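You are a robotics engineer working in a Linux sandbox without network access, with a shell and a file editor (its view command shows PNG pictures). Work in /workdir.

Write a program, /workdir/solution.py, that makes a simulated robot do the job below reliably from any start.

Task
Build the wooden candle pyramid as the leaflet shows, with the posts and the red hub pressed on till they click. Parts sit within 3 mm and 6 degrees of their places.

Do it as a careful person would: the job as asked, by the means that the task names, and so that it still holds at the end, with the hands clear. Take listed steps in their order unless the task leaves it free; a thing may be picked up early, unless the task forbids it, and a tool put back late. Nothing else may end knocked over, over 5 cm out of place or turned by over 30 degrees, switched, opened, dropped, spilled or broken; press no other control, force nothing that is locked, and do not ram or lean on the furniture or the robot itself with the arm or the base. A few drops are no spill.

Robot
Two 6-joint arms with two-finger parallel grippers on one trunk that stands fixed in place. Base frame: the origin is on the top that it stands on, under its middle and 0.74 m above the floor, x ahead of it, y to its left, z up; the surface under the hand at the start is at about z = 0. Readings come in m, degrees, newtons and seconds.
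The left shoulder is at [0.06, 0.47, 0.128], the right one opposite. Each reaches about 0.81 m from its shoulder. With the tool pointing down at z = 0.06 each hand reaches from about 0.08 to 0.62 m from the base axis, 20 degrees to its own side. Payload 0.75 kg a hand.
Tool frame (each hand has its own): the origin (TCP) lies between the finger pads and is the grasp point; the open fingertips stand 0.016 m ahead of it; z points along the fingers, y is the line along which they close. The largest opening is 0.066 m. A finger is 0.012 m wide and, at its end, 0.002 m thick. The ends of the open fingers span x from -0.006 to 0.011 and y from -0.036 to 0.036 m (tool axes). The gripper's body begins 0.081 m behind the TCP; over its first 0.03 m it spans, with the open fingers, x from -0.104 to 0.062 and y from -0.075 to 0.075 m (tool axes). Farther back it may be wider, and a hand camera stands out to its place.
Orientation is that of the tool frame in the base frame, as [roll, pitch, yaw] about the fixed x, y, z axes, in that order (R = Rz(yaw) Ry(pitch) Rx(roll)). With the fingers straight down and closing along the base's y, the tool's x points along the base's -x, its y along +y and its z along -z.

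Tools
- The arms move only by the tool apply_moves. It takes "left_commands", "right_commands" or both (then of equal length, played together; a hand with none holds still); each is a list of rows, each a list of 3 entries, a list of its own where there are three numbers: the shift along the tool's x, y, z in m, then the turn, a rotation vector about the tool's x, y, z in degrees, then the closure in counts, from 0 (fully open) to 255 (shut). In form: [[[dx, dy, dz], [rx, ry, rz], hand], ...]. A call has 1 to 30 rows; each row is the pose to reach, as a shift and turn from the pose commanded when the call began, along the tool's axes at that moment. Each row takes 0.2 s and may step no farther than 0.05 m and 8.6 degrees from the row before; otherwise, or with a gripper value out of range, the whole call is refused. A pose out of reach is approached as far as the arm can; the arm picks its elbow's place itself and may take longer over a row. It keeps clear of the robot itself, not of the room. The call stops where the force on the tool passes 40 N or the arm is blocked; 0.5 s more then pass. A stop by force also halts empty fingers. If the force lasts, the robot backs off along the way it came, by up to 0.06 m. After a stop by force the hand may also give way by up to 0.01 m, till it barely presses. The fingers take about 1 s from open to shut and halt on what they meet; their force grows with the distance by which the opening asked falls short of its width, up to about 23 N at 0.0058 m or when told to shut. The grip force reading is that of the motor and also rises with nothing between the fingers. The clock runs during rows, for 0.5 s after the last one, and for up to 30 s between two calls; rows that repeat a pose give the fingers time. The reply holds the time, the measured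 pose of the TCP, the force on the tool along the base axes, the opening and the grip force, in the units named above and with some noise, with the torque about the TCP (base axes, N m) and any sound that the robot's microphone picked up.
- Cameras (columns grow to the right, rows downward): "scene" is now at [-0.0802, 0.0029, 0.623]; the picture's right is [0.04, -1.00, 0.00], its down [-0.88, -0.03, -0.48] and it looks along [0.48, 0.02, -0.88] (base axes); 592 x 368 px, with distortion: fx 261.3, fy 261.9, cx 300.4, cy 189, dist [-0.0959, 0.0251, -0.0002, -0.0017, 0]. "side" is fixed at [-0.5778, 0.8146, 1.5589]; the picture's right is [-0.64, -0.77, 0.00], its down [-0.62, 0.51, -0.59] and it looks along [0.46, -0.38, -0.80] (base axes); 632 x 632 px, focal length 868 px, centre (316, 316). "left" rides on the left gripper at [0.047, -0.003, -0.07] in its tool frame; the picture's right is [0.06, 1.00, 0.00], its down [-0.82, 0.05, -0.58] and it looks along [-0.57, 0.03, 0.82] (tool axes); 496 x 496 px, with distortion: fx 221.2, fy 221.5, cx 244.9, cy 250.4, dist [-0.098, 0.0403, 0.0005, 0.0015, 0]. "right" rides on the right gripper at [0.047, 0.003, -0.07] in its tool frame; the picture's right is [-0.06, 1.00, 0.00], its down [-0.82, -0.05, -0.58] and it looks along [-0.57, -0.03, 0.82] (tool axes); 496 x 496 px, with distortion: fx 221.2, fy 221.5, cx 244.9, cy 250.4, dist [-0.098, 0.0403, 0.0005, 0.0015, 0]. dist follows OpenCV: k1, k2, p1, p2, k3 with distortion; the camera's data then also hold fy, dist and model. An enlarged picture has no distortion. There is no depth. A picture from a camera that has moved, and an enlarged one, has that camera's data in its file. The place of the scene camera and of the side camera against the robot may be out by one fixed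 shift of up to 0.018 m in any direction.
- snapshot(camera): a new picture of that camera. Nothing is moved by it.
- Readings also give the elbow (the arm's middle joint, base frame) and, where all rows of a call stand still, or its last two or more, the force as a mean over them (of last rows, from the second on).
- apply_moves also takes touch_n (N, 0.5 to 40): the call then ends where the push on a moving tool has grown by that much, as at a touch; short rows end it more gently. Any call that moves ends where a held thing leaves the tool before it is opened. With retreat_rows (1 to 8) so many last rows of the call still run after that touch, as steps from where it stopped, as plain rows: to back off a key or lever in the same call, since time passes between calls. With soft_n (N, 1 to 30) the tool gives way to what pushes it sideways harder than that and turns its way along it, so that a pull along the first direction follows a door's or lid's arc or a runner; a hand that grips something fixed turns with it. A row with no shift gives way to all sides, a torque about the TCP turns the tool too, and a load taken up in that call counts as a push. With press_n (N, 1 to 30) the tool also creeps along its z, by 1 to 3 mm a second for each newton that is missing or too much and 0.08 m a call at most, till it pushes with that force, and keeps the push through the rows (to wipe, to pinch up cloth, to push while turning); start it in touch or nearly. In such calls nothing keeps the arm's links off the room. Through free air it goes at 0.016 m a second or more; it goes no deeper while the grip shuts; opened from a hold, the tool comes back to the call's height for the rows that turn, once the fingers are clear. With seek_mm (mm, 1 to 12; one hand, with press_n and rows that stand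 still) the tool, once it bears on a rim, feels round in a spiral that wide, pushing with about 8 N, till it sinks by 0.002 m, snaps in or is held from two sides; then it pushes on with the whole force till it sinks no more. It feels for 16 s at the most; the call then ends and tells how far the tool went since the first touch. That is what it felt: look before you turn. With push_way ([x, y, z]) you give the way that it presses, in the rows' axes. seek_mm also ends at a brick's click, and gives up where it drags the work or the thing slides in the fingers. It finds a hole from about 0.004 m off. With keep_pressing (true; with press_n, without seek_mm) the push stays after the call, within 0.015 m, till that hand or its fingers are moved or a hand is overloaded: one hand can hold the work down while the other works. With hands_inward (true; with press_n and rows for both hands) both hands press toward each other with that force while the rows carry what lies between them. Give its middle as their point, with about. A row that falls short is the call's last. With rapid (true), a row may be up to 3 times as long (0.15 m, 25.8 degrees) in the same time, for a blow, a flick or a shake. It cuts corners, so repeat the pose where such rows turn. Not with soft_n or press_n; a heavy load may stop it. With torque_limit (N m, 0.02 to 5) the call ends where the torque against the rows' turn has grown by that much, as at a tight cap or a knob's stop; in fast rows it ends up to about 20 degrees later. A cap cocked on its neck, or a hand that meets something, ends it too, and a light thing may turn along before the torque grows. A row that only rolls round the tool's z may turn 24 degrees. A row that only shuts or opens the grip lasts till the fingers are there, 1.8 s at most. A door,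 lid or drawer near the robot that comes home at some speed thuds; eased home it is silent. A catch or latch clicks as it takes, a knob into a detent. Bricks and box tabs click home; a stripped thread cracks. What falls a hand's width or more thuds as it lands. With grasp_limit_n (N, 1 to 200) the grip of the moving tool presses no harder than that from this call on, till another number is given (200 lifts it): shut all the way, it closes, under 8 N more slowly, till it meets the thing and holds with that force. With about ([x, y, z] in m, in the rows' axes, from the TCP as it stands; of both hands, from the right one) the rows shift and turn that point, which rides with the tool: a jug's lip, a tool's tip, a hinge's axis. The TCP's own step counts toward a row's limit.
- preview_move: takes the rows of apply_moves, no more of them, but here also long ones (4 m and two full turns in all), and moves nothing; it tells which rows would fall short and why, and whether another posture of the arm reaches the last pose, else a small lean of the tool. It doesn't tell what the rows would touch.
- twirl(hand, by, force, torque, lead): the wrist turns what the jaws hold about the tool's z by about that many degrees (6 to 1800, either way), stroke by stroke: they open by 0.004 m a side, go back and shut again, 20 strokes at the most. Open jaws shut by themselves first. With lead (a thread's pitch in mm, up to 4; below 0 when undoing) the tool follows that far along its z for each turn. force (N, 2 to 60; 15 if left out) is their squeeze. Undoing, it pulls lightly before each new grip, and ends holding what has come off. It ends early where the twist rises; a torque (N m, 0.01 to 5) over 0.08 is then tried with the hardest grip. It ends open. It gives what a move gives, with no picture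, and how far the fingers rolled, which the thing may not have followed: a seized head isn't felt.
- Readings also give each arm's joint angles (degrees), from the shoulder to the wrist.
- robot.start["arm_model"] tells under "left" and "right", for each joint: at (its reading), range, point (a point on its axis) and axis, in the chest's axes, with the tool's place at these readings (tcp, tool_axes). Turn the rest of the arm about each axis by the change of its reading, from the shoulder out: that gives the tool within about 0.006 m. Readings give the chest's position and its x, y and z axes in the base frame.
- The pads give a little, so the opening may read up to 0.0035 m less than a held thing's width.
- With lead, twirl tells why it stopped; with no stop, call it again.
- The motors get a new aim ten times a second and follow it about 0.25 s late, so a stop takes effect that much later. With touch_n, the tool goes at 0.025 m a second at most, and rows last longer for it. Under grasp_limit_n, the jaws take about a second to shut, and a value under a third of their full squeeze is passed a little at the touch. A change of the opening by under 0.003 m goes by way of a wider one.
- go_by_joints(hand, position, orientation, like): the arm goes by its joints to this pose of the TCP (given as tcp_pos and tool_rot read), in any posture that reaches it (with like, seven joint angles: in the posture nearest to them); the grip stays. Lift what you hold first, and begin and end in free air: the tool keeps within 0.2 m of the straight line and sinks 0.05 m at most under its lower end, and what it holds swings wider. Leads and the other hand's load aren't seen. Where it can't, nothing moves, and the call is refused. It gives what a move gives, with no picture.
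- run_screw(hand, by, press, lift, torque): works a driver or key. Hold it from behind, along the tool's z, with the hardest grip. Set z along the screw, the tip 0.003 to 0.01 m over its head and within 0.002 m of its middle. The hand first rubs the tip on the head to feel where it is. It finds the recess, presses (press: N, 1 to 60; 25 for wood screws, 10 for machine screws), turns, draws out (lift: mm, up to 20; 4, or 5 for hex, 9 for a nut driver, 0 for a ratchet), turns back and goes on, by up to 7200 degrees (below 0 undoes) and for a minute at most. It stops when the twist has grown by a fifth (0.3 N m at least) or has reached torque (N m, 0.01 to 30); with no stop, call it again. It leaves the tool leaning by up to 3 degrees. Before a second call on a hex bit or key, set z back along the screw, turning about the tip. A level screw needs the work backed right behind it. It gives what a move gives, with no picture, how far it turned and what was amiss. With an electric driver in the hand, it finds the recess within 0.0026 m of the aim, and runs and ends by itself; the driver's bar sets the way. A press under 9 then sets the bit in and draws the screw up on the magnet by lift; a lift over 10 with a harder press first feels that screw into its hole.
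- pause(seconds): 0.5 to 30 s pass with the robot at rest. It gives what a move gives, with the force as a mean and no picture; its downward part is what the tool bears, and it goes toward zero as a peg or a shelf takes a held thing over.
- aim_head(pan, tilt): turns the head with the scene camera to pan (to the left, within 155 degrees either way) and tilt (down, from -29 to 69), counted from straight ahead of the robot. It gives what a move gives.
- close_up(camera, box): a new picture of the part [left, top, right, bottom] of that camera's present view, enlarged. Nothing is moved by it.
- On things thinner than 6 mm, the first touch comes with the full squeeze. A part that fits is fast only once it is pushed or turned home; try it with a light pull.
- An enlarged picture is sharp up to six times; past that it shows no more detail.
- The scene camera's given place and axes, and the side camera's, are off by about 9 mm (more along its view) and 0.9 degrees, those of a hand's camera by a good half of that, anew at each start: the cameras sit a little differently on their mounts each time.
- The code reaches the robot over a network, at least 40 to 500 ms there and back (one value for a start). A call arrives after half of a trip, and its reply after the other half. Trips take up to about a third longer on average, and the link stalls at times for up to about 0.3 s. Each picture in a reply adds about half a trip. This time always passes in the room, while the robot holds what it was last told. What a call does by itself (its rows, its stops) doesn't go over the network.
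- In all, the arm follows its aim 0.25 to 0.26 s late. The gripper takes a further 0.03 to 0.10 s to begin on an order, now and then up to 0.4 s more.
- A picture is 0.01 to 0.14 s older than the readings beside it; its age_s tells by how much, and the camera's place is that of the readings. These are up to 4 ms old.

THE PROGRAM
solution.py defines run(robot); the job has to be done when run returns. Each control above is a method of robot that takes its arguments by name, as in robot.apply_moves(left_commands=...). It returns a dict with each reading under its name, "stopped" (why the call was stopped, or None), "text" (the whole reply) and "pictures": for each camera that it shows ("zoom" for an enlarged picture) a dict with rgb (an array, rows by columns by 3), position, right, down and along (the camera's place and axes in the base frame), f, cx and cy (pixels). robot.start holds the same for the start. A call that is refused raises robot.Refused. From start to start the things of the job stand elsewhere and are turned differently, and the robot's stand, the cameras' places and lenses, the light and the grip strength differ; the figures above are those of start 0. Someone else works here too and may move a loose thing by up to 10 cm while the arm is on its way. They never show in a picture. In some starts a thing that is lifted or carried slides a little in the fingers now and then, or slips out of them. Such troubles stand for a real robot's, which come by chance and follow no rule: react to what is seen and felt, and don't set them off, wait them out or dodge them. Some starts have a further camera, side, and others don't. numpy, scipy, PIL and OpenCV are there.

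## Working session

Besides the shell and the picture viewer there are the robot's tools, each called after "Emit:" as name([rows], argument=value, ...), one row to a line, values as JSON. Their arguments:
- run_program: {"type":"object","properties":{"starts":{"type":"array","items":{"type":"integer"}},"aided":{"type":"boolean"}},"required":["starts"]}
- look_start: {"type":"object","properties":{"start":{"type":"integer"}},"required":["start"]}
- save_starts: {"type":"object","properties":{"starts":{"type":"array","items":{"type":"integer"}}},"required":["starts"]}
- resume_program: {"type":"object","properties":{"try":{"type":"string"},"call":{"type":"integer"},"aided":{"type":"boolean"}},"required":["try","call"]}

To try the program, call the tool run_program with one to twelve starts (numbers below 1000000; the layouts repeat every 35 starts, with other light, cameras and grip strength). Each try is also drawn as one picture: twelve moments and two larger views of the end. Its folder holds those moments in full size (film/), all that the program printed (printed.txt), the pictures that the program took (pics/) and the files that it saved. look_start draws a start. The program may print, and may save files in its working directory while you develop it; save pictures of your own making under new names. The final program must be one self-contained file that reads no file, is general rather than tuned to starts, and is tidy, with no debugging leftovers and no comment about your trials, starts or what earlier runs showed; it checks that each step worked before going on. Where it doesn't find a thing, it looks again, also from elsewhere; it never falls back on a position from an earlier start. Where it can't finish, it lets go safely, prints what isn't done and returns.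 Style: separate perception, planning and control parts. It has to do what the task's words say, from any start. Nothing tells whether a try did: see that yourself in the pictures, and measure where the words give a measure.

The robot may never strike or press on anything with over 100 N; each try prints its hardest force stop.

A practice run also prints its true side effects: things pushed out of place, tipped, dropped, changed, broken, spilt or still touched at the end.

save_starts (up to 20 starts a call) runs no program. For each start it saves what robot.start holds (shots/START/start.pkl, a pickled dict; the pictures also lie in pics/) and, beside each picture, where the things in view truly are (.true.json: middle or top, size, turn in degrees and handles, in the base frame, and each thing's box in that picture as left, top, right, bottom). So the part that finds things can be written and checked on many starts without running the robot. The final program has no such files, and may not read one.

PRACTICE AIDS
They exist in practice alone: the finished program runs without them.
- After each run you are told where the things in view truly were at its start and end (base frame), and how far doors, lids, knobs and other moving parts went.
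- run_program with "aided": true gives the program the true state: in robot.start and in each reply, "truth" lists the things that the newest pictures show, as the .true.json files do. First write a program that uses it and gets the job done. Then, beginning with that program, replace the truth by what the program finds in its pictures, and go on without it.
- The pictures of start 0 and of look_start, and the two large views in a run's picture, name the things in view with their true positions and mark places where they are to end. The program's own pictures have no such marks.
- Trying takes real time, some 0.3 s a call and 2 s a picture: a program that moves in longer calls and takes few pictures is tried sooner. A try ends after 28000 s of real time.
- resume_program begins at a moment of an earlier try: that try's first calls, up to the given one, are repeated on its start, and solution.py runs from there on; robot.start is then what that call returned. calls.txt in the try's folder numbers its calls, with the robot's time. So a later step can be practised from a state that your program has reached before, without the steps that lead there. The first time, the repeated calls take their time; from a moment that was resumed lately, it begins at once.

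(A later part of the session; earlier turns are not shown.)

```bash
cd /workdir; cat src/o_job.py; cat src/n_skills.py
```

```text
# ======================================================================================
# The job
# ======================================================================================

class Job:
    """Works through the leaflet, always from what is known now, and looks again after every setback."""

    MOST_MOVES, MOST_SETBACKS, MOST_STALLS, TILT = 160, 40, 3, 63

    def __init__(self, robot):
        self.rig = Rig(robot)
        self.scene = Scene(self.rig)
        self.eyes, self.planner = Eyes(self.rig, self.scene), Planner(self.scene)
        self.survey = Survey(self.rig, self.scene, self.eyes)
        self.worker = Worker(self.rig, self.scene, self.eyes, self.survey, self.planner)
        self.hands = list(self.rig.hands.values())
        self.move, self.intent, self.sought = None, None, set()
        self.setbacks, self.fumbles, self.stalls, self.upset, self.done = 0, 0, 0, False, False

    # ---- Knowing where everything is

    def prepare(self):
        """Clears the view, finds everything, and brings the hands' cameras and the head's into agreement."""
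        for hand in self.hands:
            hand.travel([hand.parking])
        self.rig.call('aim_head', pan=0, tilt=self.TILT)
        self.survey.map_table(self.survey.overview(self.rig.head))
        self.find_lost()
        base = self.scene.one(BASE)
        if not self.scene.known(base):
            raise Setback('the base is nowhere to be seen')
        for hand in self.hands:
            self.eyes.find_mount(hand)
            for turn in (45, 0, -45):
                tool = self.planner.outlook(hand, base.world()[:3, 3], turn)
                if tool is not None:
                    self.worker.go(hand, tool, 25)
                    self.eyes.look(hand.camera, base)
            self.worker.park(hand)
        self.survey.map_table(self.survey.overview(self.rig.head))

    def find_lost(self):
        """Looks with the head: straight ahead, and if need be to both sides."""
        if not self.survey.sweep(self.rig.head, self.survey.overview(self.rig.head)):
            for pan in (35, -35):
                self.rig.call('aim_head', pan=pan, tilt=self.TILT)
                if self.survey.sweep(self.rig.head, self.survey.overview(self.rig.head)):
                    break
            self.rig.call('aim_head', pan=0, tilt=self.TILT)
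        self.sought = set(self.scene.lost())

    def look_about(self, kind):
        """Looks with the hands, behind the pyramid and all over the table, till a part of this kind is found."""
        low, high = self.scene.table
        points = [base.world()[:3, 3] + X * 60 for base in self.scene.all(BASE)]
        points += list(low + (high - low) * grid((0.65, 0.3), (0.2, 0.5, 0.8), [0]))
        for hand in self.hands:
            for point in points:
                tool = None if self.scene.loose(kind) else self.planner.outlook(hand, point, 0)
                if tool is not None:
                    self.worker.go(hand, tool, 25)
                    self.survey.search(hand.camera, self.survey.overview(hand.camera))
            self.worker.park(hand)

    def take_stock(self, kind, thorough):
        """Checks that all is where it was, and looks for what is not."""
        doubts = self.survey.doubts(kind) + (self.scene.loose(kind) if thorough else [])
        if doubts or thorough or set(self.scene.lost()) - self.sought:
            self.worker.park(*self.hands)
            self.survey.recheck(doubts)
            if self.scene.lost():
                self.find_lost()
        self.sought &= set(self.scene.lost())
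        if not self.scene.all(BASE):
            self.stall('the base is nowhere to be seen')

    # ---- Building

    def kind_due(self):
        return (self.scene.free() or self.scene.seats[::-1])[0].kind

    def stall(self, reason):
        self.stalls += 1
        raise Setback(reason)

    def take_next(self):
        if not self.scene.free():
            self.worker.park(*self.hands)
        self.take_stock(self.kind_due(), self.stalls > 0)
        self.done, kind = not self.scene.free(), self.kind_due()
        if self.done:
            return
        if not self.scene.loose(kind):
            self.look_about(kind)
        self.planner.leeway = 1.5 * self.stalls
        self.move = move = self.planner.next_move(kind) or self.planner.cranking(kind)
        if move is None:
            self.stall(f'no {kind.name} can be brought to its place')
        self.worker.park(*(hand for hand in self.hands if hand is not move.hand))
        self.fumbles, self.stalls, self.intent = 0, 0, (move.hand, move.part.world() @ move.hold)
        if move.part.parent is None:
            self.worker.pick(move)
        else:
            self.worker.crank(move)

    def put_load(self, hand):
        if self.fumbles == 2 or not self.scene.all(BASE):
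            self.take_stock(hand.load.kind, True)
        fitting = hand.load.kind is self.kind_due() and not self.move.grip.spare and self.fumbles < 4
        place = self.planner.seat_for(hand) if fitting else None
        if place:
            self.intent = (hand, place[1] @ inverse(hand.load.frame))
            self.worker.fit(hand, *place)
        else:
            self.put_aside(hand)

    def put_aside(self, hand):
        spot = self.planner.spot_for(hand, None if self.fumbles else self.move.spot)
        if spot is None:
            self.stall(f'there is no place to put the {hand.load.kind.name}')
        self.intent = (hand, spot @ inverse(hand.load.frame))
        self.worker.set_down(hand, spot)

    def advance(self):
        loaded = [hand for hand in self.hands if hand.load]
        if loaded:
            self.put_load(loaded[0])
        else:
            self.take_next()

    def retire(self):
        """Leaves both hands empty and clear."""
        for hand in self.hands:
            if hand.load:
                self.put_aside(hand)
        self.worker.park(*self.hands)

    def attempt(self, action):
        """Runs the action, after backing off from the last setback; tells whether it went as planned."""
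        self.intent = None
        try:
            for hand in self.hands if self.upset else ():
                self.worker.back_off(hand)
            self.upset = False
            action()
        except Setback as setback:
            print(f'Setback: {setback}')
            self.setbacks, self.fumbles, self.upset = self.setbacks + 1, self.fumbles + 1, True
            if self.intent:
                self.planner.taboos[self.intent[0]].append(self.intent[1])
        return not self.upset

    def run(self):
        if any(self.attempt(self.prepare) for _ in range(3)):
            for _ in range(self.MOST_MOVES):
                if self.done or self.setbacks >= self.MOST_SETBACKS or self.stalls >= self.MOST_STALLS:
                    break
                self.attempt(self.advance)
        clear = any(self.attempt(self.retire) for _ in range(5))
        missing = collections.Counter(seat.kind.name for seat in self.scene.free())
        undone = [f'fitting {count} x {name}' for name, count in missing.items()] + ['clearing the hands'] * (not clear)
        print('Not done: ' + ', '.join(undone) if undone else 'The pyramid is built.')


def run(robot):
    Job(robot).run()


# ======================================================================================
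# Control: the skills. Each checks its outcome and raises a Setback if it is not as planned.
# ======================================================================================

class Worker:
    # Doubts about a part in the hand, as shifts and turns of the tool.
    GRASPED, CARRIED, SLID = (1.2, 1, 1.2, 2, 3, 2), (0.3, 0.1, 0.3, 0.2, 0.6, 0.2), (3, 1, 3, 3, 7, 3)
    LET_GO = (1.5, 1.5, 3, 3, 3, 3)
    SIDEWAYS_JOINTS = np.array([1, 0, 0, 1, 0, 1], bool)
    # Where to aim, along and across the arm, on each try at a seat. A wrist that gives way slides a part outward.
    ASIDES = ((-0.5, 0), (-1.5, 0), (0.5, 0), (-1.5, 1), (-1.5, -1), (-2.5, 0), (0.5, 1), (0.5, -1))

    def __init__(self, rig, scene, eyes, survey, planner):
        self.rig, self.scene, self.eyes, self.survey, self.planner = rig, scene, eyes, survey, planner

    # ---- Getting about

    def travel(self, hand, joints, margin=14):
        route = self.planner.roadway(hand).route(hand.joints(), joints, margin)
        if route is None:
            raise Setback(f'the {hand.name} arm has no free way')
        hand.travel(route)
        if hand.load:
            hand.load.loosen(self.CARRIED, np.eye(4))

    def go(self, hand, tool, margin=14):
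        self.travel(hand, hand.kinematics.solve(tool, False), margin)

    def park(self, *hands):
        for hand in hands:
            if np.abs(hand.joints() - hand.parking).max() > 8:
                self.travel(hand, hand.parking)

    def back_off(self, hand):
        """After a setback: finds out whether the load is still there, and draws back into free air."""
        if hand.load:
            hand.relax()
            if hand.gap < 3:
                self.scene.forget(hand.load)
                hand.load = None
            elif any(seat.holds(hand.load) for seat in self.scene.free()):
                self.leave(hand)
        if self.planner.roadway(hand).room(hand.joints()) < 8:
            hand.stroke(Z * (rim_height(hand.load.kind) + 25) if hand.load else -STAND_OFF * hand.world()[:3, 2], 8)

    # ---- Taking a part

    def reach_for(self, move):
        """Brings the open fingers round the part, looking at it twice on the way."""
        hand, part = move.hand, move.part
        planned = part.world() @ move.hold
        hand.set_gap(min(move.grip.gap, hand.opening))
        self.go(hand, planned @ shift(z=-STAND_OFF))
        hand.set_gap(move.grip.gap)
        if not self.eyes.look(hand.camera, part):
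            self.scene.forget(part)
            self.survey.search(hand.camera, self.survey.overview(hand.camera))
            raise Setback(f'the {part.kind.name} is not where it was')
        tool = part.world() @ move.hold
        if self.planner.space(hand, move.grip.gap, part, leeway=2).room_along(tool, -STAND_OFF * tool[:3, 2]) < 0:
            raise Setback(f'there is no room to take the {part.kind.name} this way')
        if norm(difference(planned, tool)) > 8:
            self.go(hand, tool @ shift(z=-STAND_OFF))
        hand.approach(tool @ shift(z=-18), 14 * tool[:3, 2])
        self.eyes.look(hand.camera, part)
        goal = (part.world() @ move.hold)[:3, 3]
        for _ in range(2):
            if norm(goal - hand.world()[:3, 3]) > 2.5:
                hand.stroke(goal - hand.world()[:3, 3])
        if norm(goal - hand.world()[:3, 3]) > 6:
            hand.stroke(-STAND_OFF * tool[:3, 2], 8)
            raise Setback(f'the fingers did not get round the {part.kind.name}')

    def pick(self, move):
        hand, part = move.hand, move.part
        self.reach_for(move)
        hand.set_gap(0)
        if hand.gap < 3:
            self.scene.forget(part)
            hand.set_gap(move.grip.gap)
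            raise Setback(f'the fingers missed the {part.kind.name}')
        hand.load = part.put(hand, inverse(hand.world()) @ part.world(), self.GRASPED, np.eye(4))
        part.slack = (self.SLID, np.eye(4))
        hand.glide(moved(hand.world(), Z * LIFT), 8)
        self.check_load(hand, self.eyes.frame(hand.camera, [part]), squarings(part.kind, move.hold))

    def check_load(self, hand, view, changes=(np.eye(4),)):
        part = hand.load
        if hand.gap < 3 or not any(self.eyes.measure(hand.camera, view, part, some) for some in (changes, slides(part.frame))):
            raise Setback(f'the {part.kind.name} is not in the hand as it should be')

    # ---- Fitting it

    def watch(self, hand, seat, turning=False):
        """Measures the load and what it is to go onto in one picture."""
        beside = [thing for thing in self.scene.pyramid() if seat.kind is CROSSBAR and thing.kind in (TURNTABLE, POST)]
        view = self.eyes.frame(hand.camera, [hand.load, seat.parent, *beside])
        self.check_load(hand, view)
        turning = turning and seat.kind in (SNOWMAN, VANE)
        if not (self.eyes.measure_turning if turning else self.eyes.measure)(hand.camera, view, seat.parent):
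            raise Setback(f'the {seat.parent.kind.name} is not where it was')
        for thing in beside:
            self.eyes.measure(hand.camera, view, thing)

    def miss(self, hand, seat, offset=0 * Z):
        """How the load lies against its seat: shifts and turns, along and across the arm and up."""
        part, axes = hand.load.world(), rot(Z * hand.arm.joints[0])
        goal = moved(seat.nearest(part), offset)
        return np.r_[(part[:3, 3] - goal[:3, 3]) @ axes, rotvec(part @ inverse(goal)) @ axes]

    def line_up(self, hand, seat, offset, run_up):
        """Approaches the place just over the seat again and again, till the load is in line."""
        aim, keep = HANDLING[seat.kind].aim, False
        for attempt in range(10):
            hand.approach(moved(seat.nearest(hand.load.world()), offset) @ inverse(hand.load.frame), -run_up * Z, keep)
            if attempt == 0:
                self.watch(hand, seat)
            along, across, up, roll, pitch, yaw = np.abs(self.miss(hand, seat, offset))
            sideways = across < aim and roll < 1.5 and yaw < (0.5 if seat.kind is CROSSBAR else 1.5)
            if sideways and along < 1.2 * aim and pitch < 1.5 and up < 3:
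                break
            keep = self.SIDEWAYS_JOINTS & sideways

    def enter(self, hand, seat, rim, offset=0 * Z, run_up=14):
        """Lowers the load past the rim. Where it bears on the rim, it tries again a little to the side."""
        for aside in self.ASIDES:
            self.line_up(hand, seat, offset + rot(Z * hand.arm.joints[0]) @ (*aside, rim + 4.5), run_up)
            hand.stroke(-Z * (self.miss(hand, seat)[2] - rim + 6))
            if self.miss(hand, seat)[2] < rim - 2.5:
                return
            hand.load.loosen(self.CARRIED, np.eye(4))
            if seat.kind in (SNOWMAN, VANE):
                hand.relax()
                hand.stroke(Z * (run_up + 4))
                self.watch(hand, seat, True)
        raise Setback(f'the {seat.kind.name} would not go in')

    def press_home(self, hand, seat):
        clicks = self.rig.clicks
        try:
            hand.stroke(-Z * (self.miss(hand, seat)[2] + 2))
            for _ in range(10 if HANDLING[seat.kind].clicks else 3):
                if self.rig.clicks > clicks or not HANDLING[seat.kind].clicks and self.miss(hand, seat)[2] < 1:
                    break
                hand.stroke(-3 * Z)
        finally:
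            seat.clicked = self.rig.clicks > clicks

    def fit(self, hand, seat, frame):
        kind, height = seat.kind, rim_height(seat.kind)
        planned = frame @ inverse(hand.load.frame)
        self.go(hand, moved(planned, Z * (height + 27)))
        self.watch(hand, seat, True)
        if norm(difference(planned, seat.nearest(frame) @ inverse(hand.load.frame))) > 15:
            raise Setback(f'the {kind.name} or its seat has shifted')
        if kind is CROSSBAR:
            tip = carry(self.scene.one(TURNTABLE).world(), Z * SHAFT_TOP)
            self.enter(hand, seat, height, (tip - seat.world()[:3, 3]) * (1, 1, 0))
            hand.glide(moved(seat.nearest(frame), Z * 28) @ inverse(hand.load.frame), 6)
        self.enter(hand, seat, HANDLING[kind].rim, run_up=10 if kind is CROSSBAR else 14)
        self.press_home(hand, seat)
        if not seat.clicked:
            self.watch(hand, seat)
        if not seat.clicked and not seat.holds(hand.load):
            raise Setback(f'the {kind.name} did not go home')
        self.leave(hand, seat)

    def set_down(self, hand, frame):
        """Puts the load on the table. If it is let go leaning, it has to be found again."""
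        part = hand.load
        self.go(hand, moved(frame, Z * LIFT) @ inverse(part.frame))
        self.eyes.look(hand.camera, part)
        hand.approach(moved(frame, Z * 10) @ inverse(part.frame), -14 * Z)
        hand.stroke(-Z * (part.kind.lowest(part.world()) + 2.5), 4)
        if part.kind.leans(frame).min() < 3:
            return self.leave(hand)
        self.let_go(hand)
        self.scene.forget(part)
        return self.withdraw(hand)

    # ---- Letting go

    def let_go(self, hand, seat=None):
        part, gap = hand.load, self.planner.held_grip(hand).gap
        hand.relax()
        part.put(None, seat.nearest(part.world()) if seat else part.world(), self.LET_GO)
        self.scene.settle(part, self.LET_GO)
        hand.load = None
        hand.set_gap(gap)

    def withdraw(self, hand):
        hand.glide(hand.world() @ shift(z=-STAND_OFF), 10)

    def leave(self, hand, seat=None):
        """Opens the fingers, draws back and looks whether the part has stayed."""
        part = hand.load
        self.let_go(hand, seat)
        if part.kind is VANE and self.scene.rides(part):
            self.swing(hand, part)
        self.look_back(hand, part)

    def crank(self, move):
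        self.reach_for(move)
        self.swing(move.hand, move.part)
        self.look_back(move.hand, move.part)

    def swing(self, hand, part):
        """With the open fingers round a part on the rotor, brings the next free seat round."""
        tools = self.planner.swing(hand, moved(hand.world(), Z), part.kind)[1]
        if tools:
            before = hand.world()
            hand.move([hand.motor_joints(tool) for tool in tools], 0.15)
            self.scene.one(TURNTABLE).change(spin(rotvec(hand.world() @ inverse(before))[2]))

    def look_back(self, hand, part):
        self.withdraw(hand)
        if not self.eyes.look(hand.camera, part):
            self.scene.forget(part)
            raise Setback(f'the {part.kind.name} did not stay where it was put')
        self.scene.settle(part, (0.5, 0.5, 0.5, 1, 1, 1))
```

```bash
cd /workdir; cat src/a_geometry.py src/c_parts.py src/e_arm.py
```

```text
"""Builds the wooden candle pyramid. Lengths are in mm and angles in degrees throughout."""
import collections
import contextlib
import functools
import itertools
import operator

import cv2
import numpy as np
from scipy import ndimage
from scipy.sparse.csgraph import dijkstra
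from scipy.spatial import ConvexHull
from scipy.spatial.distance import cdist
from scipy.spatial.transform import Rotation

# ======================================================================================
# Geometry
# ======================================================================================

X, Y, Z = np.eye(3)
FIRST = operator.itemgetter(0)


def rot(vector):
    """Rotation matrix of a rotation vector."""
    return cv2.Rodrigues(np.radians(np.asarray(vector, float)))[0]


def rotvec(matrix):
    return Rotation.from_matrix(matrix[:3, :3]).as_rotvec(degrees=True)


def pose(turn=None, place=(0, 0, 0)):
    result = np.eye(4)
    if turn is not None:
        result[:3, :3] = turn
    result[:3, 3] = place
    return result


def shift(x=0.0, y=0.0, z=0.0):
    return pose(None, (x, y, z))


def spin(angle):
    return pose(rot(Z * angle))


def moved(frame, by):
    return pose(frame[:3, :3], frame[:3, 3] + by)


def inverse(frame):
    return pose(frame[:3, :3].T, -frame[:3, :3].T @ frame[:3, 3])


def carry(frame, points):
    return np.asarray(points, float) @ frame[:3, :3].T + frame[:3, 3]


def nudge(frame, step):
    """The frame shifted (step[:3]) and turned (step[3:]) in its own axes."""
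    return frame @ pose(rot(step[3:]), step[:3])


def difference(frame, other):
    """The step that nudges frame onto other."""
    between = inverse(frame) @ other
    return np.r_[between[:3, 3], rotvec(between)]


def norm(vector):
    return float(np.linalg.norm(vector))


def unit(vector):
    return vector / np.maximum(np.linalg.norm(vector, axis=-1, keepdims=True), 1e-12)


def wrap(angle, period=360.0):
    return (angle + period / 2) % period - period / 2


def bearing(vector):
    return float(np.degrees(np.arctan2(vector[1], vector[0])))


def heading(angle):
    return rot(Z * angle) @ X


def angle_between(first, second):
    return float(np.degrees(np.arccos(np.clip(unit(first) @ unit(second), -1, 1))))


def turn_between(first, second):
    """The shortest rotation that takes one direction to another."""
    return rot(unit(np.cross(first, second)) * angle_between(first, second))


def tilt_of(frame):
    return angle_between(frame[:3, 2], Z)


def yaw_of(frame):
    return bearing(turn_between(frame[:3, 2], Z) @ frame[:3, 0])


def grid(*axes):
    return np.stack(np.meshgrid(*axes, indexing='ij'), -1).reshape(-1, len(axes)).astype(float)


def skew(vector):
    return np.array([[0, -vector[2], vector[1]], [vector[2], 0, -vector[0]], [-vector[1], vector[0], 0]])


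def adjoint(frame):
    """Maps a step in this frame's axes to the same motion as a step of its parent."""
    result = np.zeros((6, 6))
    result[:3, :3] = result[3:, 3:] = frame[:3, :3]
    result[:3, 3:] = np.radians(skew(frame[:3, 3]) @ frame[:3, :3])
    return result


# ======================================================================================
# The kit. Each part's origin lies in the face on which it rests once it is fitted.
# ======================================================================================

PLATE_TOP, WASHER_TOP, CUP_FLOOR, DISC_TOP, POST_SHOULDER, HUB_SEAT, HUB_TOP = 16, 19, 18, 8, 105, 140, 16
POST_SPAN, CUP_SPAN, PEG_RING, SLOT_RING = 74, 82, 34, 21
PEG_BEARINGS = (-90, 30, 150)
BLADE_TWIST, RACK_TOP, SHAFT_TOP, VANE_SEAT = 28.6, 20, 152, 17.2
FINGER_TIP = 16


def make_base():
    solid = Solid().turned([(103, 0), (104.8, 1.3), (104.8, 8.4), (103.5, 10.2), (101.6, 10.3, RED),
                            (102.15, 11), (100.6, 12.1, WOOD), (100.3, 14.8), (99.2, 16),
                            (13.75, 16, BRASS), (13.75, 19), (2.93, 19), (2.93, 30), (1.95, 31), (0, 31)], WOOD)
    for side in (-1, 1):
        solid.turned([(3.95, 16), (3.95, 27), (2.75, 28.2), (0, 28.2)], WOOD, (side * POST_SPAN, 0))
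        solid.turned([(13.2, 16), (16.8, 18.15), (8.9, 18.3), (8.9, 29.2), (0, 29.2)], BRASS, (0, side * CUP_SPAN))
    return solid


def make_turntable():
    solid = Solid().turned([(0, 0), (49.4, 0), (50, 0.6), (50, 3.1, RED), (50.3, 4), (50, 4.95, WHITE), (50, 7.1),
                            (49.4, 8), (10.3, 8, WOOD), (10.3, 12), (6, 20.5), (7, 26), (7, 78), (3, 86.1, STEEL),
                            (2.95, 150.6), (1.6, 152), (0, 152)], WHITE)
    for angle in PEG_BEARINGS:
        solid.turned([(2.4, 8), (2.4, 14.8), (1.7, 15.8), (0, 15.8)], BRASS, heading(angle)[:2] * PEG_RING)
    return solid


def make_snowman():
    return Solid().turned([(0, 0), (10.3, 0), (11.5, 2.9), (11.5, 14.5), (10.75, 19), (9.6, 22), (7.1, 24.6, RED),
                           (7.85, 26.2), (6.85, 28.1), (6.2, 28.1, WHITE), (7.85, 31.5), (7.8, 34.5), (7, 37.5),
                           (5.9, 39, BLACK), (9, 39), (9, 40.5), (5.75, 40.5), (6.1, 50), (0, 50)], WHITE)


def make_post():
    return Solid().turned([(0, 0), (11, 0), (11, 14), (6.5, 19), (8.95, 24), (9, 28, RED), (9.75, 29), (9, 30, WOOD),
                           (9.05, 33.5), (6.5, 50), (6.5, 74), (8.95, 82), (8.95, 87, RED), (9.75, 88),
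                           (8.95, 89, WOOD), (8.95, 105), (3.95, 105), (3.95, 119.8), (2.85, 121), (0, 121)], WOOD)


def make_candle():
    return Solid().turned([(0, 0), (6.35, 0), (7, 0.9), (7, 47), (2, 55), (0, 55)], RED)


def make_crossbar():
    solid = Solid().box((-90, 90), (-11, 11), (0, 12), RED)
    for x, radius in ((-POST_SPAN, 4.4), (0, 3.7), (POST_SPAN, 4.4)):
        solid.turned([(radius, 12.02), (0, 12.02)], HOLE, (x, 0))
    return solid


def make_hub():
    solid = Solid().turned([(0, 0), (30, 0), (30, 16), (7.4, 16, BRASS), (7.4, 31.7), (3, 35), (4.5, 39),
                            (1.1, 44), (0, 44)], RED)
    for angle in range(0, 360, 60):
        solid.box((17.55, 24.45), (-2.45, 2.45), (15.95, 16.02), HOLE, spin(angle))
    return solid


def make_vane():
    solid = Solid().box((-5.9, 35.9), (-4.25, 4.25), (0, 10.2), WOOD)
    peg = [(x, y, z) for x in (-1, 1) for y in (-1, 1) for z in (0, -12)]
    tip = [(x * 2.2, y * 1.2, -13.2) for x in (-1, 1) for y in (-1, 1)]
    solid.block(np.vstack([np.array(peg) * (3.15, 2.15, 1), tip]), WOOD)
    blade = shift(z=5) @ pose(rot(X * BLADE_TWIST))
    edge = [(28, 9), (77.6, 20.4), (82.6, 19.6), (94.4, 13), (96.1, 9.7)]
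    solid.slab(edge + [(x, -y) for x, y in edge], -1.15, 1.15, WOOD, blade)
    middle = np.array([74.1, 0])
    for angle in range(0, 360, 72):
        rim = [middle + heading(angle + turn)[:2] * r for turn, r in ((-36, 3.83), (0, 9.25), (36, 3.83))]
        solid.slab([middle] + rim, 1.15, 1.2, RED, blade)
    return solid


def make_rack():
    solid = Solid().box((-20, 20), (-150, 150), (0, RACK_TOP), BROWN)
    for y in range(-125, 126, 50):
        solid.box((-3.5, 3.5), (y - 2.5, y + 2.5), (RACK_TOP - 0.05, RACK_TOP + 0.02), HOLE)
    return solid


def make_leaflet():
    """The card leans back; its origin is the middle of its front edge."""
    return Solid().slab([(0, 0), (195, 0), (151, 262)], -211, 211, PAPER, pose(rot(X * 90)))


@functools.lru_cache(64)
def make_fingers(gap, knuckles=True):
    """The two fingers in the tool's frame."""
    solid = Solid()
    tip = [(x, y, FINGER_TIP) for x in (-3, 7) for y in (0, 1.7)]
    root = [(-19.6, 4.6, -30), (-19.6, 22.4, -30), (16, 5.5, -30), (16, 22.4, -30)]
    knuckle = list(itertools.product((-27, 26), (4, 27), (-31, -81)))
    for side in (-1, 1):
        for corners in (tip + root, knuckle)[:1 + knuckles]:
            solid.block((np.array(corners) + Y * gap / 2) * (1, side, 1), GRIPPER)
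    return solid


def make_palm():
    """The gripper's rail, motor and two cameras, in the tool's frame."""
    solid = Solid().box((-22, 22), (-75, 75), (-114, -81), GRIPPER).box((-30, 24), (-21, 21), (-165, -110), GRIPPER)
    housing = [(-58, -118), (-97, -98), (-114, -124), (-74, -148), (-24, -140), (-24, -120)]
    return solid.box((22, 62), (-11, 11), (-98, -69), GRIPPER).slab(housing, -23, 23, GRIPPER, pose(rot(X * 90)))


def make_links():
    """The arm's links, each in the frame of the joint that moves it."""
    links = ([((-45, 45), (-52, 52), (-55, 25))],
             [((-22, 22), (-52, 52), (-20, 50)), ((-17, 17), (-17, 17), (50, 290)), ((-20, 82), (-50, 50), (268, 322))],
             [((-20, 20), (-50, 50), (-20, 45)), ((-17, 17), (-17, 17), (45, 200))],
             [((-24, 28), (-32, 32), (-100, 16))],
             [((-45, 20), (-24, 24), (-20, 45))])
    return [functools.reduce(lambda solid, box: solid.box(*box, GRIPPER), boxes, Solid()) for boxes in links]


def make_stand():
    """The fixed parts of the robot: the arms' feet and the head's mast."""
    solid = Solid().turned([(48, 0), (48, 60), (28, 60), (28, 125), (0, 125)], GRIPPER)
    solid.box((-24, 24), (-24, 24), (0, 520), GRIPPER, pose(rot(Y * -19.5), (0, 0, 110)))
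    for y in (-470, 470):
        solid.turned([(106, 0), (106, 14), (70, 14), (70, 78), (0, 78)], GRIPPER, (60, y))
        solid.box((-130, 0), (y - 50, y + 50), (0, 50), GRIPPER)
    return solid


def make_room(low, high, walled):
    """What lies beyond the table's edges: a wall, or else a neighbour that is to be left alone."""
    solid = Solid()
    for turn, edge, wall in zip((0, 90, 180, 270), (high[0], high[1], -low[0], -low[1]), walled):
        solid.box((edge, edge + 3000), (-3000, 3000), (-5, 1500 if wall else 5), PAPER, spin(turn))
    return solid


def lying(z, pitch, roll=0.0):
    return pose(rot(Y * pitch) @ rot(X * roll), Z * z)


class Kind:
    """A sort of thing. It looks the same after a turn by its period; a period of 0 means it is round.

    Its rests are the ways in which it stays on a level surface, the usual one first."""

    def __init__(self, name, count, solid, colour, period, rests=(np.eye(4),)):
        self.name, self.count, self.solid, self.colour = name, count, solid, colour
        self.period, self.rests = period, rests
        self.cloud = solid.cloud(max(8, solid.bounds()[1] / 15))

    def yaws(self, rest):
        """The headings in which it looks different enough to be searched for."""
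        if self is LEAFLET:
            return range(-30, 31, 3)
        if tilt_of(rest) < 1 and self.period < 180 or self is BASE:
            return [0]
        return np.arange(0, self.period if self.period == 180 else 360, min(10, 600 / self.solid.bounds()[1]))

    def leans(self, frame):
        """By what angle a thing at this frame is off each of its rests."""
        if self.period < 180:
            return np.array([abs(tilt_of(frame) - tilt_of(rest)) for rest in self.rests])
        return np.array([angle_between(frame[2, :3], rest[2, :3]) for rest in self.rests])

    def lowest(self, frame):
        return carry(frame, self.cloud)[:, 2].min()

    def landed(self, frame):
        """A frame turned like this one, with the thing's middle over the origin and its lowest point on the table."""
        turned = pose(frame[:3, :3])
        return moved(turned, -np.r_[carry(turned, self.solid.bounds()[0])[:2], self.lowest(turned)])


UPRIGHT = np.eye(4)
LEAFLET = Kind('leaflet', 1, make_leaflet(), PAPER, 360)
BASE = Kind('base', 1, make_base(), WOOD, 180)
RACK = Kind('rack', 1, make_rack(), BROWN, 180)
TURNTABLE = Kind('turntable', 1, make_turntable(), WHITE, 120, (UPRIGHT, lying(50, 108.5)))
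CROSSBAR = Kind('crossbar', 1, make_crossbar(), RED, 180, (UPRIGHT, lying(11, 0, 90)))
HUB = Kind('hub', 1, make_hub(), RED, 60, (UPRIGHT, lying(30, 90), lying(32.4, 134)))
VANE = Kind('vane', 6, make_vane(), WOOD, 360, (lying(13, 9.7, -31.5), lying(5.5, -7.7, -79), lying(13, 3.8, 158)))
POST = Kind('post', 2, make_post(), WOOD, 0, (UPRIGHT, lying(11.3, 91.2)))
SNOWMAN = Kind('snowman', 3, make_snowman(), WHITE, 0, (UPRIGHT, lying(12.8, 95.5)))
CANDLE = Kind('candle', 2, make_candle(), RED, 0, (UPRIGHT, lying(7, 90)))
KINDS = (LEAFLET, BASE, RACK, TURNTABLE, CROSSBAR, HUB, VANE, POST, SNOWMAN, CANDLE)
RACK_SEATS = [shift(y=y) @ spin(yaw) @ lying(RACK_TOP + 1, 4) for y in range(-125, 126, 50) for yaw in (0, 180)]
PALM, LINKS, STAND = make_palm(), make_links(), make_stand()

# The leaflet's steps after the base: which kind goes onto which, and where.
STEPS = ((TURNTABLE, BASE, [shift(z=WASHER_TOP)]),
         (SNOWMAN, TURNTABLE, [spin(angle) @ shift(PEG_RING, 0, DISC_TOP) for angle in PEG_BEARINGS]),
         (POST, BASE, [shift(x, 0, PLATE_TOP) for x in (-POST_SPAN, POST_SPAN)]),
         (CANDLE, BASE, [shift(0, y, CUP_FLOOR) for y in (-CUP_SPAN, CUP_SPAN)]),
         (CROSSBAR, BASE, [shift(z=PLATE_TOP + POST_SHOULDER)]),
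         (HUB, TURNTABLE, [shift(z=HUB_SEAT)]),
         (VANE, HUB, [spin(angle) @ shift(SLOT_RING, 0, VANE_SEAT) for angle in range(0, 360, 60)]))


# ======================================================================================
# The arms' kinematics
# ======================================================================================

SIDES = {'left': 1, 'right': -1}
ELBOW = np.array([59.55, 0, 300])
FOREARM, WRIST_TO_TCP = 300, 199.8
JOINT_AXES = (Z, Y, Y, Z, Y, Z)
JOINT_LEVERS = np.array([9, 9, 6, 3.5, 3.5, 2])
JOINT_RANGE = np.array([(-170, 170), (-100, 68), (16, 170), (-170, 170), (-100, 122), (-170, 170)])


class Kinematics:
    """One arm. Its joints turn about z, y, y, z, y, z; with all at zero it points straight up."""

    def __init__(self, side):
        self.shoulder = np.array([60, 470 * side, 128.0])
        self.links = np.array([shift(*link) for link in (self.shoulder, 0 * Z, ELBOW, FOREARM * Z, 0 * Z, 0 * Z)])
        self.turns = np.array([np.pad(skew(axis), (0, 1)) for axis in JOINT_AXES])

    def frames(self, joints):
        """The frame after each joint, and last the tool's; for one posture or an array of them."""
        angles = np.radians(joints)[..., None, None]
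        steps = self.links + np.sin(angles) * self.turns + (1 - np.cos(angles)) * (self.turns @ self.turns)
        frames = list(itertools.accumulate(np.moveaxis(steps, -3, 0), np.matmul))
        return frames + [frames[-1] @ shift(z=WRIST_TO_TCP)]

    def forward(self, joints):
        return self.frames(joints)[-1]

    def jacobian(self, joints):
        """The tool's step, in its own axes, for a degree of each joint."""
        *frames, tool = self.frames(joints)
        axes = np.array([frame[:3, :3] @ axis for frame, axis in zip(frames, JOINT_AXES)])
        levers = tool[:3, 3] - np.array([frame[:3, 3] for frame in frames])
        return np.c_[np.radians(np.cross(axes, levers)) @ tool[:3, :3], axes @ tool[:3, :3]].T

    def solve(self, tool, strict=True):
        """The joints for a tool pose, elbow up and wrist bent down. Too far gives None, or else the nearest."""
        wrist = tool[:3, 3] - WRIST_TO_TCP * tool[:3, 2] - self.shoulder
        out, upper = np.hypot(wrist[0], wrist[1]), norm(ELBOW)
        cosine = (out ** 2 + wrist[2] ** 2 - upper ** 2 - FOREARM ** 2) / (2 * upper * FOREARM)
        if abs(cosine) > 1 and strict:
            return None
        cosine = min(max(cosine, -1), 1)
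        bend, offset = np.arccos(cosine), np.arctan2(ELBOW[0], ELBOW[2])
        lean = np.arctan2(out, wrist[2]) - np.arctan2(FOREARM * np.sin(bend), upper + FOREARM * cosine)
        swing, lean, bend = bearing(wrist), np.degrees(lean - offset), np.degrees(bend + offset)
        rest = (rot(Z * swing) @ rot(Y * (lean + bend))).T @ tool[:3, :3]
        return np.array([swing, lean, bend, bearing(rest[:, 2]), np.degrees(np.arccos(np.clip(rest[2, 2], -1, 1))),
                         bearing((-rest[2, 0], rest[2, 1]))])


def aimed(yaw, pitch=0.0, roll=0.0):
    """A tool orientation: fingers down, leaning by pitch toward yaw, with the camera behind them."""
    return rot(Z * yaw) @ rot(Y * (180 - pitch)) @ rot(X * roll)
```

```bash
cd /workdir; cat src/f_belief.py src/g_eyes.py
```

```text
# ======================================================================================
# Perception: one joint belief about where the hands, the cameras and the things are
# ======================================================================================

class Body:
    """Anything with a pose. Its uncertain frame follows a known link from its parent."""

    def __init__(self, belief, kind=None):
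        self.belief, self.kind = belief, kind
        self.parent, self.link, self.frame, self.slack = None, np.eye(4), np.eye(4), None
        self.slot = belief.enrol(self)

    def world(self):
        local = self.link @ self.frame
        return local if self.parent is None else self.parent.world() @ local

    def slopes(self):
        """The step, in its own axes, that each unknown of the belief gives this body."""
        result = np.zeros((6, len(self.belief.spread)))
        if self.parent is not None:
            result = adjoint(inverse(self.link @ self.frame)) @ self.parent.slopes()
        result[:, self.slot] += np.eye(6)
        return result

    def correct(self, step):
        self.frame = nudge(self.frame, step)

    def put(self, parent, frame, doubt, about=None):
        """Forgets what was known and sets the body anew."""
        self.parent, self.frame = parent, frame
        self.belief.spread[self.slot, :] = self.belief.spread[:, self.slot] = 0
        self.loosen(doubt, about)
        return self

    def change(self, by):
        """Moves the body by a known shift and turn in its own axes."""
        steps, spread = adjoint(inverse(by)), self.belief.spread
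        self.frame = self.frame @ by
        spread[self.slot, :] = steps @ spread[self.slot, :]
        spread[:, self.slot] = spread[:, self.slot] @ steps.T

    def loosen(self, doubt, about=None):
        """Adds doubt: shifts and turns in the frame `about`, by default the parent's axes at the body."""
        about = shift(*self.frame[:3, 3]) if about is None else about
        steps = adjoint(inverse(self.frame) @ about) * doubt
        self.belief.spread[self.slot, self.slot] += steps @ steps.T

    def fade(self, keep, doubt):
        """Lets a passing error die away and a new one of the same size take its place."""
        self.frame = nudge(np.eye(4), keep * difference(np.eye(4), self.frame))
        self.belief.spread[self.slot, :] *= keep
        self.belief.spread[:, self.slot] *= keep
        self.belief.spread[self.slot, self.slot] += (1 - keep ** 2) * np.diag(np.square(doubt))


class Linkage(Body):
    """An arm's end. Its unknowns are the offsets of the joints from their readings."""

    def __init__(self, belief, kinematics):
        super().__init__(belief)
        self.kinematics, self.joints, self.offsets = kinematics, np.zeros(6), np.zeros(6)
        belief.spread[self.slot, self.slot] = np.diag(np.square([0.8, 0.6, 0.8, 2.5, 1.5, 2.5]))

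    def world(self):
        return self.kinematics.forward(self.joints + self.offsets)

    def slopes(self):
        result = np.zeros((6, len(self.belief.spread)))
        result[:, self.slot] = self.kinematics.jacobian(self.joints + self.offsets)
        return result

    def correct(self, step):
        self.offsets = self.offsets + step


class Belief:
    """A Kalman filter with six unknowns for each body."""

    MODEL_ERROR = np.diag(np.square([0.12, 0.12, 0.12, 0.12, 0.12, 0.12]))

    def __init__(self):
        self.bodies, self.spread = [], np.zeros((0, 0))

    def enrol(self, body):
        self.bodies.append(body)
        self.spread = np.pad(self.spread, (0, 6))
        return slice(len(self.spread) - 6, len(self.spread))

    def between(self, viewer, body):
        """The body's frame in the viewer's, its covariance, and its slopes."""
        frame = inverse(viewer.world()) @ body.world()
        slopes = body.slopes() - adjoint(inverse(frame)) @ viewer.slopes()
        return frame, slopes @ self.spread @ slopes.T, slopes

    def learn(self, viewer, body, seen, information, pull=np.zeros(6)):
        """Takes in a measurement: the body's frame as seen, and how firmly each step of it is held."""
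        frame, spread, slopes = self.between(viewer, body)
        temper = np.linalg.inv(np.eye(6) + information @ self.MODEL_ERROR)
        information = temper @ information
        pull = temper @ pull + information @ difference(frame, seen)
        gain = self.spread @ slopes.T @ np.linalg.inv(np.eye(6) + information @ spread)
        for other, step in zip(self.bodies, (gain @ pull).reshape(-1, 6)):
            other.correct(step)
        self.spread = self.spread - gain @ information @ slopes @ self.spread
        self.spread = (self.spread + self.spread.T) / 2


class Seat:
    """A place in the pyramid for one part."""

    def __init__(self, kind, parent, frame):
        self.kind, self.parent, self.frame = kind, parent, frame
        self.part, self.clicked = None, False

    def world(self):
        return self.parent.world() @ self.frame

    def nearest(self, frame):
        """Of the frames in which a part fills this seat, the one nearest to the given frame."""
        yaw = yaw_of(inverse(self.world()) @ frame)
        return self.world() @ spin(yaw - wrap(yaw, self.kind.period) if self.kind.period >= 180 else yaw)

    def takes(self, frame):
        """Whether a part at this frame sits in it."""
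        step = difference(self.nearest(frame), frame)
        return norm(step[:3]) < 3 and norm(step[3:]) < 9

    def holds(self, part):
        """Whether this part is home in it."""
        return part.kind is self.kind and self.takes(part.world()) and (self.clicked or self.kind not in (POST, HUB))


class Scene:
    """The kit, those of its things whose places are known, and what stands round them."""

    def __init__(self, rig):
        self.hands = rig.hands
        self.kit = [Body(rig.belief, kind) for kind in KINDS for _ in range(kind.count)]
        self.seats = [Seat(kind, self.one(parent), frame) for kind, parent, frames in STEPS for frame in frames]
        self.found, self.room, self.table = set(), [], None

    def known(self, thing):
        return thing in self.found and (thing.parent not in self.kit or self.known(thing.parent))

    @property
    def things(self):
        return [thing for thing in self.kit if self.known(thing)]

    def all(self, kind):
        return [thing for thing in self.things if thing.kind is kind]

    def one(self, kind):
        return next(thing for thing in self.kit if thing.kind is kind)

    def lost(self):
        return [thing for thing in self.kit if thing not in self.found]

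    def loose(self, kind=None):
        return [thing for thing in self.things if thing.parent is None and kind in (None, thing.kind)]

    def free(self, kind=None):
        return [seat for seat in self.seats if seat.part is None and kind in (None, seat.kind)]

    def rides(self, thing):
        """Whether it goes round with the rotor."""
        return thing.kind in (SNOWMAN, VANE) and thing.parent in self.kit

    def family(self, body):
        """The thing and all that is fitted to it."""
        return [body] + [member for thing in self.things if thing.parent is body for member in self.family(thing)]

    def pyramid(self):
        return [member for base in self.all(BASE) for member in self.family(base)]

    def settle(self, part, doubt):
        """Notes where a part has come to rest: home in a seat, or loose."""
        frame = part.world()
        for seat in self.seats:
            seat.part = None if seat.part is part else seat.part
        seat = next((seat for seat in self.free(part.kind) if seat.parent in self.pyramid() and seat.holds(part)), None)
        if seat:
            seat.part = part.put(seat.parent, inverse(seat.parent.world()) @ frame, doubt)
        elif part.parent is not None:
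            part.put(None, frame, doubt)
        part.slack = ((3, 3, 4, 5, 5, 8) if seat else (6, 6, 3, 7, 7, 10), None)
        return seat

    def forget(self, thing):
        self.found.discard(thing)
        for seat in self.seats:
            seat.part = None if seat.part is thing else seat.part

    def shapes(self, *without):
        """The solids and frames of all but these things and hands."""
        shapes = [(thing.kind.solid, thing.world()) for thing in self.things if thing not in without]
        arms = [shape for hand in self.hands.values() if hand not in without for shape in hand.shapes()]
        return shapes + arms + [(STAND, np.eye(4))] + self.room

    def clearance(self, kind, frame, *without):
        """How far a thing put there would be from all else; below 0 it would overlap."""
        points = carry(frame, kind.cloud[::len(kind.cloud) // 200 + 1])
        return min(solid.distance(carry(inverse(other), points)).min() for solid, other in self.shapes(*without))


# ======================================================================================
# Perception: taking pictures and measuring known things in them
# ======================================================================================

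def camera_frame(picture):
    left, _, right = np.linalg.svd(np.c_[picture['right'], picture['down'], picture['along']])
    return pose(left @ right, 1000 * np.array(picture['position']))


class Camera(Body):
    def __init__(self, belief, name, picture):
        super().__init__(belief)
        self.name, self.palette = name, Palette(picture['rgb'], 3.5 if name in SIDES else 4.2)
        self.size = np.array(picture['rgb'].shape[1::-1])
        self.lens = np.array([[picture['f'], 0, picture['cx']], [0, picture.get('fy', picture['f']), picture['cy']], [0, 0, 1]])
        self.distortion = np.array(picture.get('dist', np.zeros(5)), float)

    def box_round(self, points, margin, zoom=6):
        """The part of the picture, in its proportions, that shows these points of the world."""
        seen = carry(inverse(self.world()), points)
        seen = np.c_[np.clip(seen[:, :2] / seen[:, 2:].clip(10), -1.3, 1.3), np.ones(len(seen))]
        pixels = cv2.projectPoints(seen, np.zeros(3), np.zeros(3), self.lens, self.distortion)[0][:, 0]
        low, high = np.clip(pixels.min(0) - margin, 0, self.size), np.clip(pixels.max(0) + margin, 0, self.size)
        size = self.size * np.clip(((high - low) / self.size).max(), min(1 / zoom, 1), 1)
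        corner = np.clip((low + high - size) / 2, 0, self.size - size)
        return [int(value) for value in (*corner, *(corner + size))]


class Eyes:
    """Measures things with the cameras and corrects the belief."""

    FINEST = 0.2

    def __init__(self, rig, scene):
        self.rig, self.belief, self.scene = rig, rig.belief, scene

    def take(self, camera, box):
        picture = self.rig.call('close_up', camera=camera.name, box=box)['pictures']['zoom']
        if camera.name in self.rig.hands:
            self.rig.hands[camera.name].follow(camera_frame(picture) @ inverse(camera.link))
        else:
            camera.link = camera_frame(picture)
        return View(picture, camera.palette)

    def frame(self, camera, bodies, slack=0):
        """A close-up of these things, with room for the doubt about them."""
        points = np.vstack([carry(body.world(), body.kind.cloud) for body in bodies])
        zoom = 6
        for body in bodies:
            frame, spread, _ = self.belief.between(camera, body)
            scale = norm(carry(frame, body.kind.solid.bounds()[0])) / camera.lens[0, 0]
            slack = max(slack, 2.5 * np.sqrt(np.diag(spread)[:3].max()) / scale)
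            zoom = min(zoom, scale / self.FINEST)
        return self.take(camera, camera.box_round(points, 8 + slack, zoom))

    def others(self, camera, *without):
        """All else that may show or hide something, in the camera's frame."""
        hand, eye = self.rig.hands.get(camera.name), inverse(camera.world())
        shapes = self.scene.shapes(hand, *without) + (hand.shapes()[:1] if hand else [])
        return [(solid, eye @ frame) for solid, frame in shapes]

    def fit(self, camera, view, body, change=np.eye(4)):
        """The best fit near where the thing is believed to be after this change."""
        prior, spread, _ = self.belief.between(camera, body)
        steps = adjoint(inverse(change))
        prior, spread = prior @ change, steps @ spread @ steps.T + Belief.MODEL_ERROR
        sight = (view, body.kind.solid, self.others(camera, body))
        best = Fit([sight], prior, spread)
        start = best_shift(sight, prior, spread)
        if norm(start[:3, 3] - best.frame[:3, 3]) > 1.5:
            best = max(best, Fit([sight], prior, spread, start), key=Fit.merit)
        best.change = change
        return best

    def measure(self, camera, view, body, changes=(np.eye(4),)):
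        """Fits the thing near where it is believed to be, or may have slid; tells whether it was there."""
        fit = max((self.fit(camera, view, body, change) for change in changes), key=Fit.merit)
        if fit.support < 0.72 and body.slack is not None:
            firm = self.belief.spread.copy()
            body.loosen(*body.slack)
            loose = max((self.fit(camera, view, body, change) for change in changes), key=Fit.merit)
            if loose.trusted() and loose.support > fit.support + 0.1:
                fit = loose
            else:
                self.belief.spread = firm
        if fit.trusted():
            body.change(fit.change)
            self.belief.learn(camera, body, fit.frame, fit.information, fit.pull)
        return fit.trusted()

    def look(self, camera, body):
        """Takes a picture of a thing and measures it; if it rides round on another, that one first."""
        carriers = [body.parent] if self.scene.rides(body) else []
        view = self.frame(camera, [body, *carriers])
        for carrier in carriers:
            self.measure_turning(camera, view, carrier)
        return self.measure(camera, view, body)

    def measure_turning(self, camera, view, body):
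        """Measures a thing that may have turned about its axis by any angle."""
        fitted = [part for part in self.scene.things if part.parent is body]
        points, materials = landmarks([(body.kind.solid, np.eye(4))] + [(part.kind.solid, part.frame) for part in fitted])
        prior, frame = self.belief.between(camera, body)[0], self.fit(camera, view, body).frame
        frame = frame @ spin(-difference(prior, frame)[5])
        angles = np.arange(-180, 180, 1.5)
        seen = np.array([carry(frame @ spin(angle), points) for angle in angles])
        shown = view.shows(seen, self.others(camera, *self.scene.family(body)))
        like = view.like(materials, view.project(seen)) * shown
        scores = (like - shown * like.sum(0) / shown.sum(0).clip(1)).mean(1)
        best = (scores - np.abs(angles) / 1500).argmax()
        body.change(spin(angles[best]))
        body.loosen((0.1, 0.1, 0.1, 0.2, 0.2, 3 if scores[best] > 0.08 else 10))
        return self.measure(camera, view, body)

    def find_mount(self, hand):
        """Finds where the camera sits on the hand from the fingers, seen at two openings."""
        sights = []
        for gap in (26, 56):
            hand.set_gap(gap)
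            view = self.take(hand.camera, [int(side) for side in hand.camera.size.take([0, 1, 0, 1]) * (0.22, 0.2, 0.78, 0.76)])
            sights.append((view, make_fingers(hand.gap, False), ()))
        prior = start = inverse(hand.camera.link)
        for reach, step, width in ((18, 2, 6), (2, 0.5, 3)):
            offsets = grid(*[np.arange(-reach, reach + step, step)] * 3)
            scores = sum(Outline(view, solid, start).scan(offsets, width) for view, solid, _ in sights)
            start = moved(start, offsets[scores.argmax()])
        fit = Fit(sights, prior, np.diag(np.square([7, 7, 7, 0.6, 0.6, 0.6])), start)
        if fit.support > 0.45:
            hand.camera.put(hand, prior @ inverse(fit.frame), (0.15, 0.15, 0.2, 0.1, 0.1, 0.1))
        return fit.support > 0.45


def landmarks(members, count=400):
    """Points on top of the (solid, frame) pairs by which a turn about the z axis shows, and their materials."""
    rings = np.array([heading(angle) for angle in range(0, 360, 2)]) * np.arange(14, 100, 2)[:, None, None]
    rays = unit(rings.reshape(-1, 3) - 3000 * Z)
    far, material = cast_all([(solid, shift(z=-3000) @ frame) for solid, frame in members], rays)[:2]
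    ring = material.reshape(rings.shape[:2])
    rarity = ((ring[:, :, None] != ring[:, None]).mean(2) / np.linalg.norm(rings, axis=2)).ravel()
    rarity *= np.isfinite(far) & (material != BLACK)
    chosen = np.searchsorted(np.cumsum(rarity), (np.arange(count) + 0.5) / count * rarity.sum())
    return 3000 * Z + rays[chosen] * far[chosen, None], material[chosen]


def best_shift(sight, frame, spread):
    """The frame, shifted within its doubt to where the colours along the outline agree best."""
    view, solid, others = sight
    outline = Outline(view, solid, frame, others)
    sizes, axes = np.linalg.eigh(frame[:3, :3] @ spread[:3, :3] @ frame[:3, :3].T)
    middle, radius = solid.bounds()
    middle = carry(frame, middle)
    across = np.maximum(np.linalg.norm(np.cross(axes.T, unit(middle)), axis=1), radius / norm(middle))
    stride = max(1.5 * outline.scale, (np.sqrt(sizes.clip(0)) * across).max() / 6)
    counts = (3 * np.sqrt(sizes.clip(0)) * across / stride).astype(int)
    offsets = grid(*(np.arange(-count, count + 1) for count in counts)) * (stride / across) @ axes.T
    return moved(frame, offsets[outline.scan(offsets, max(2, stride / outline.scale)).argmax()])
```

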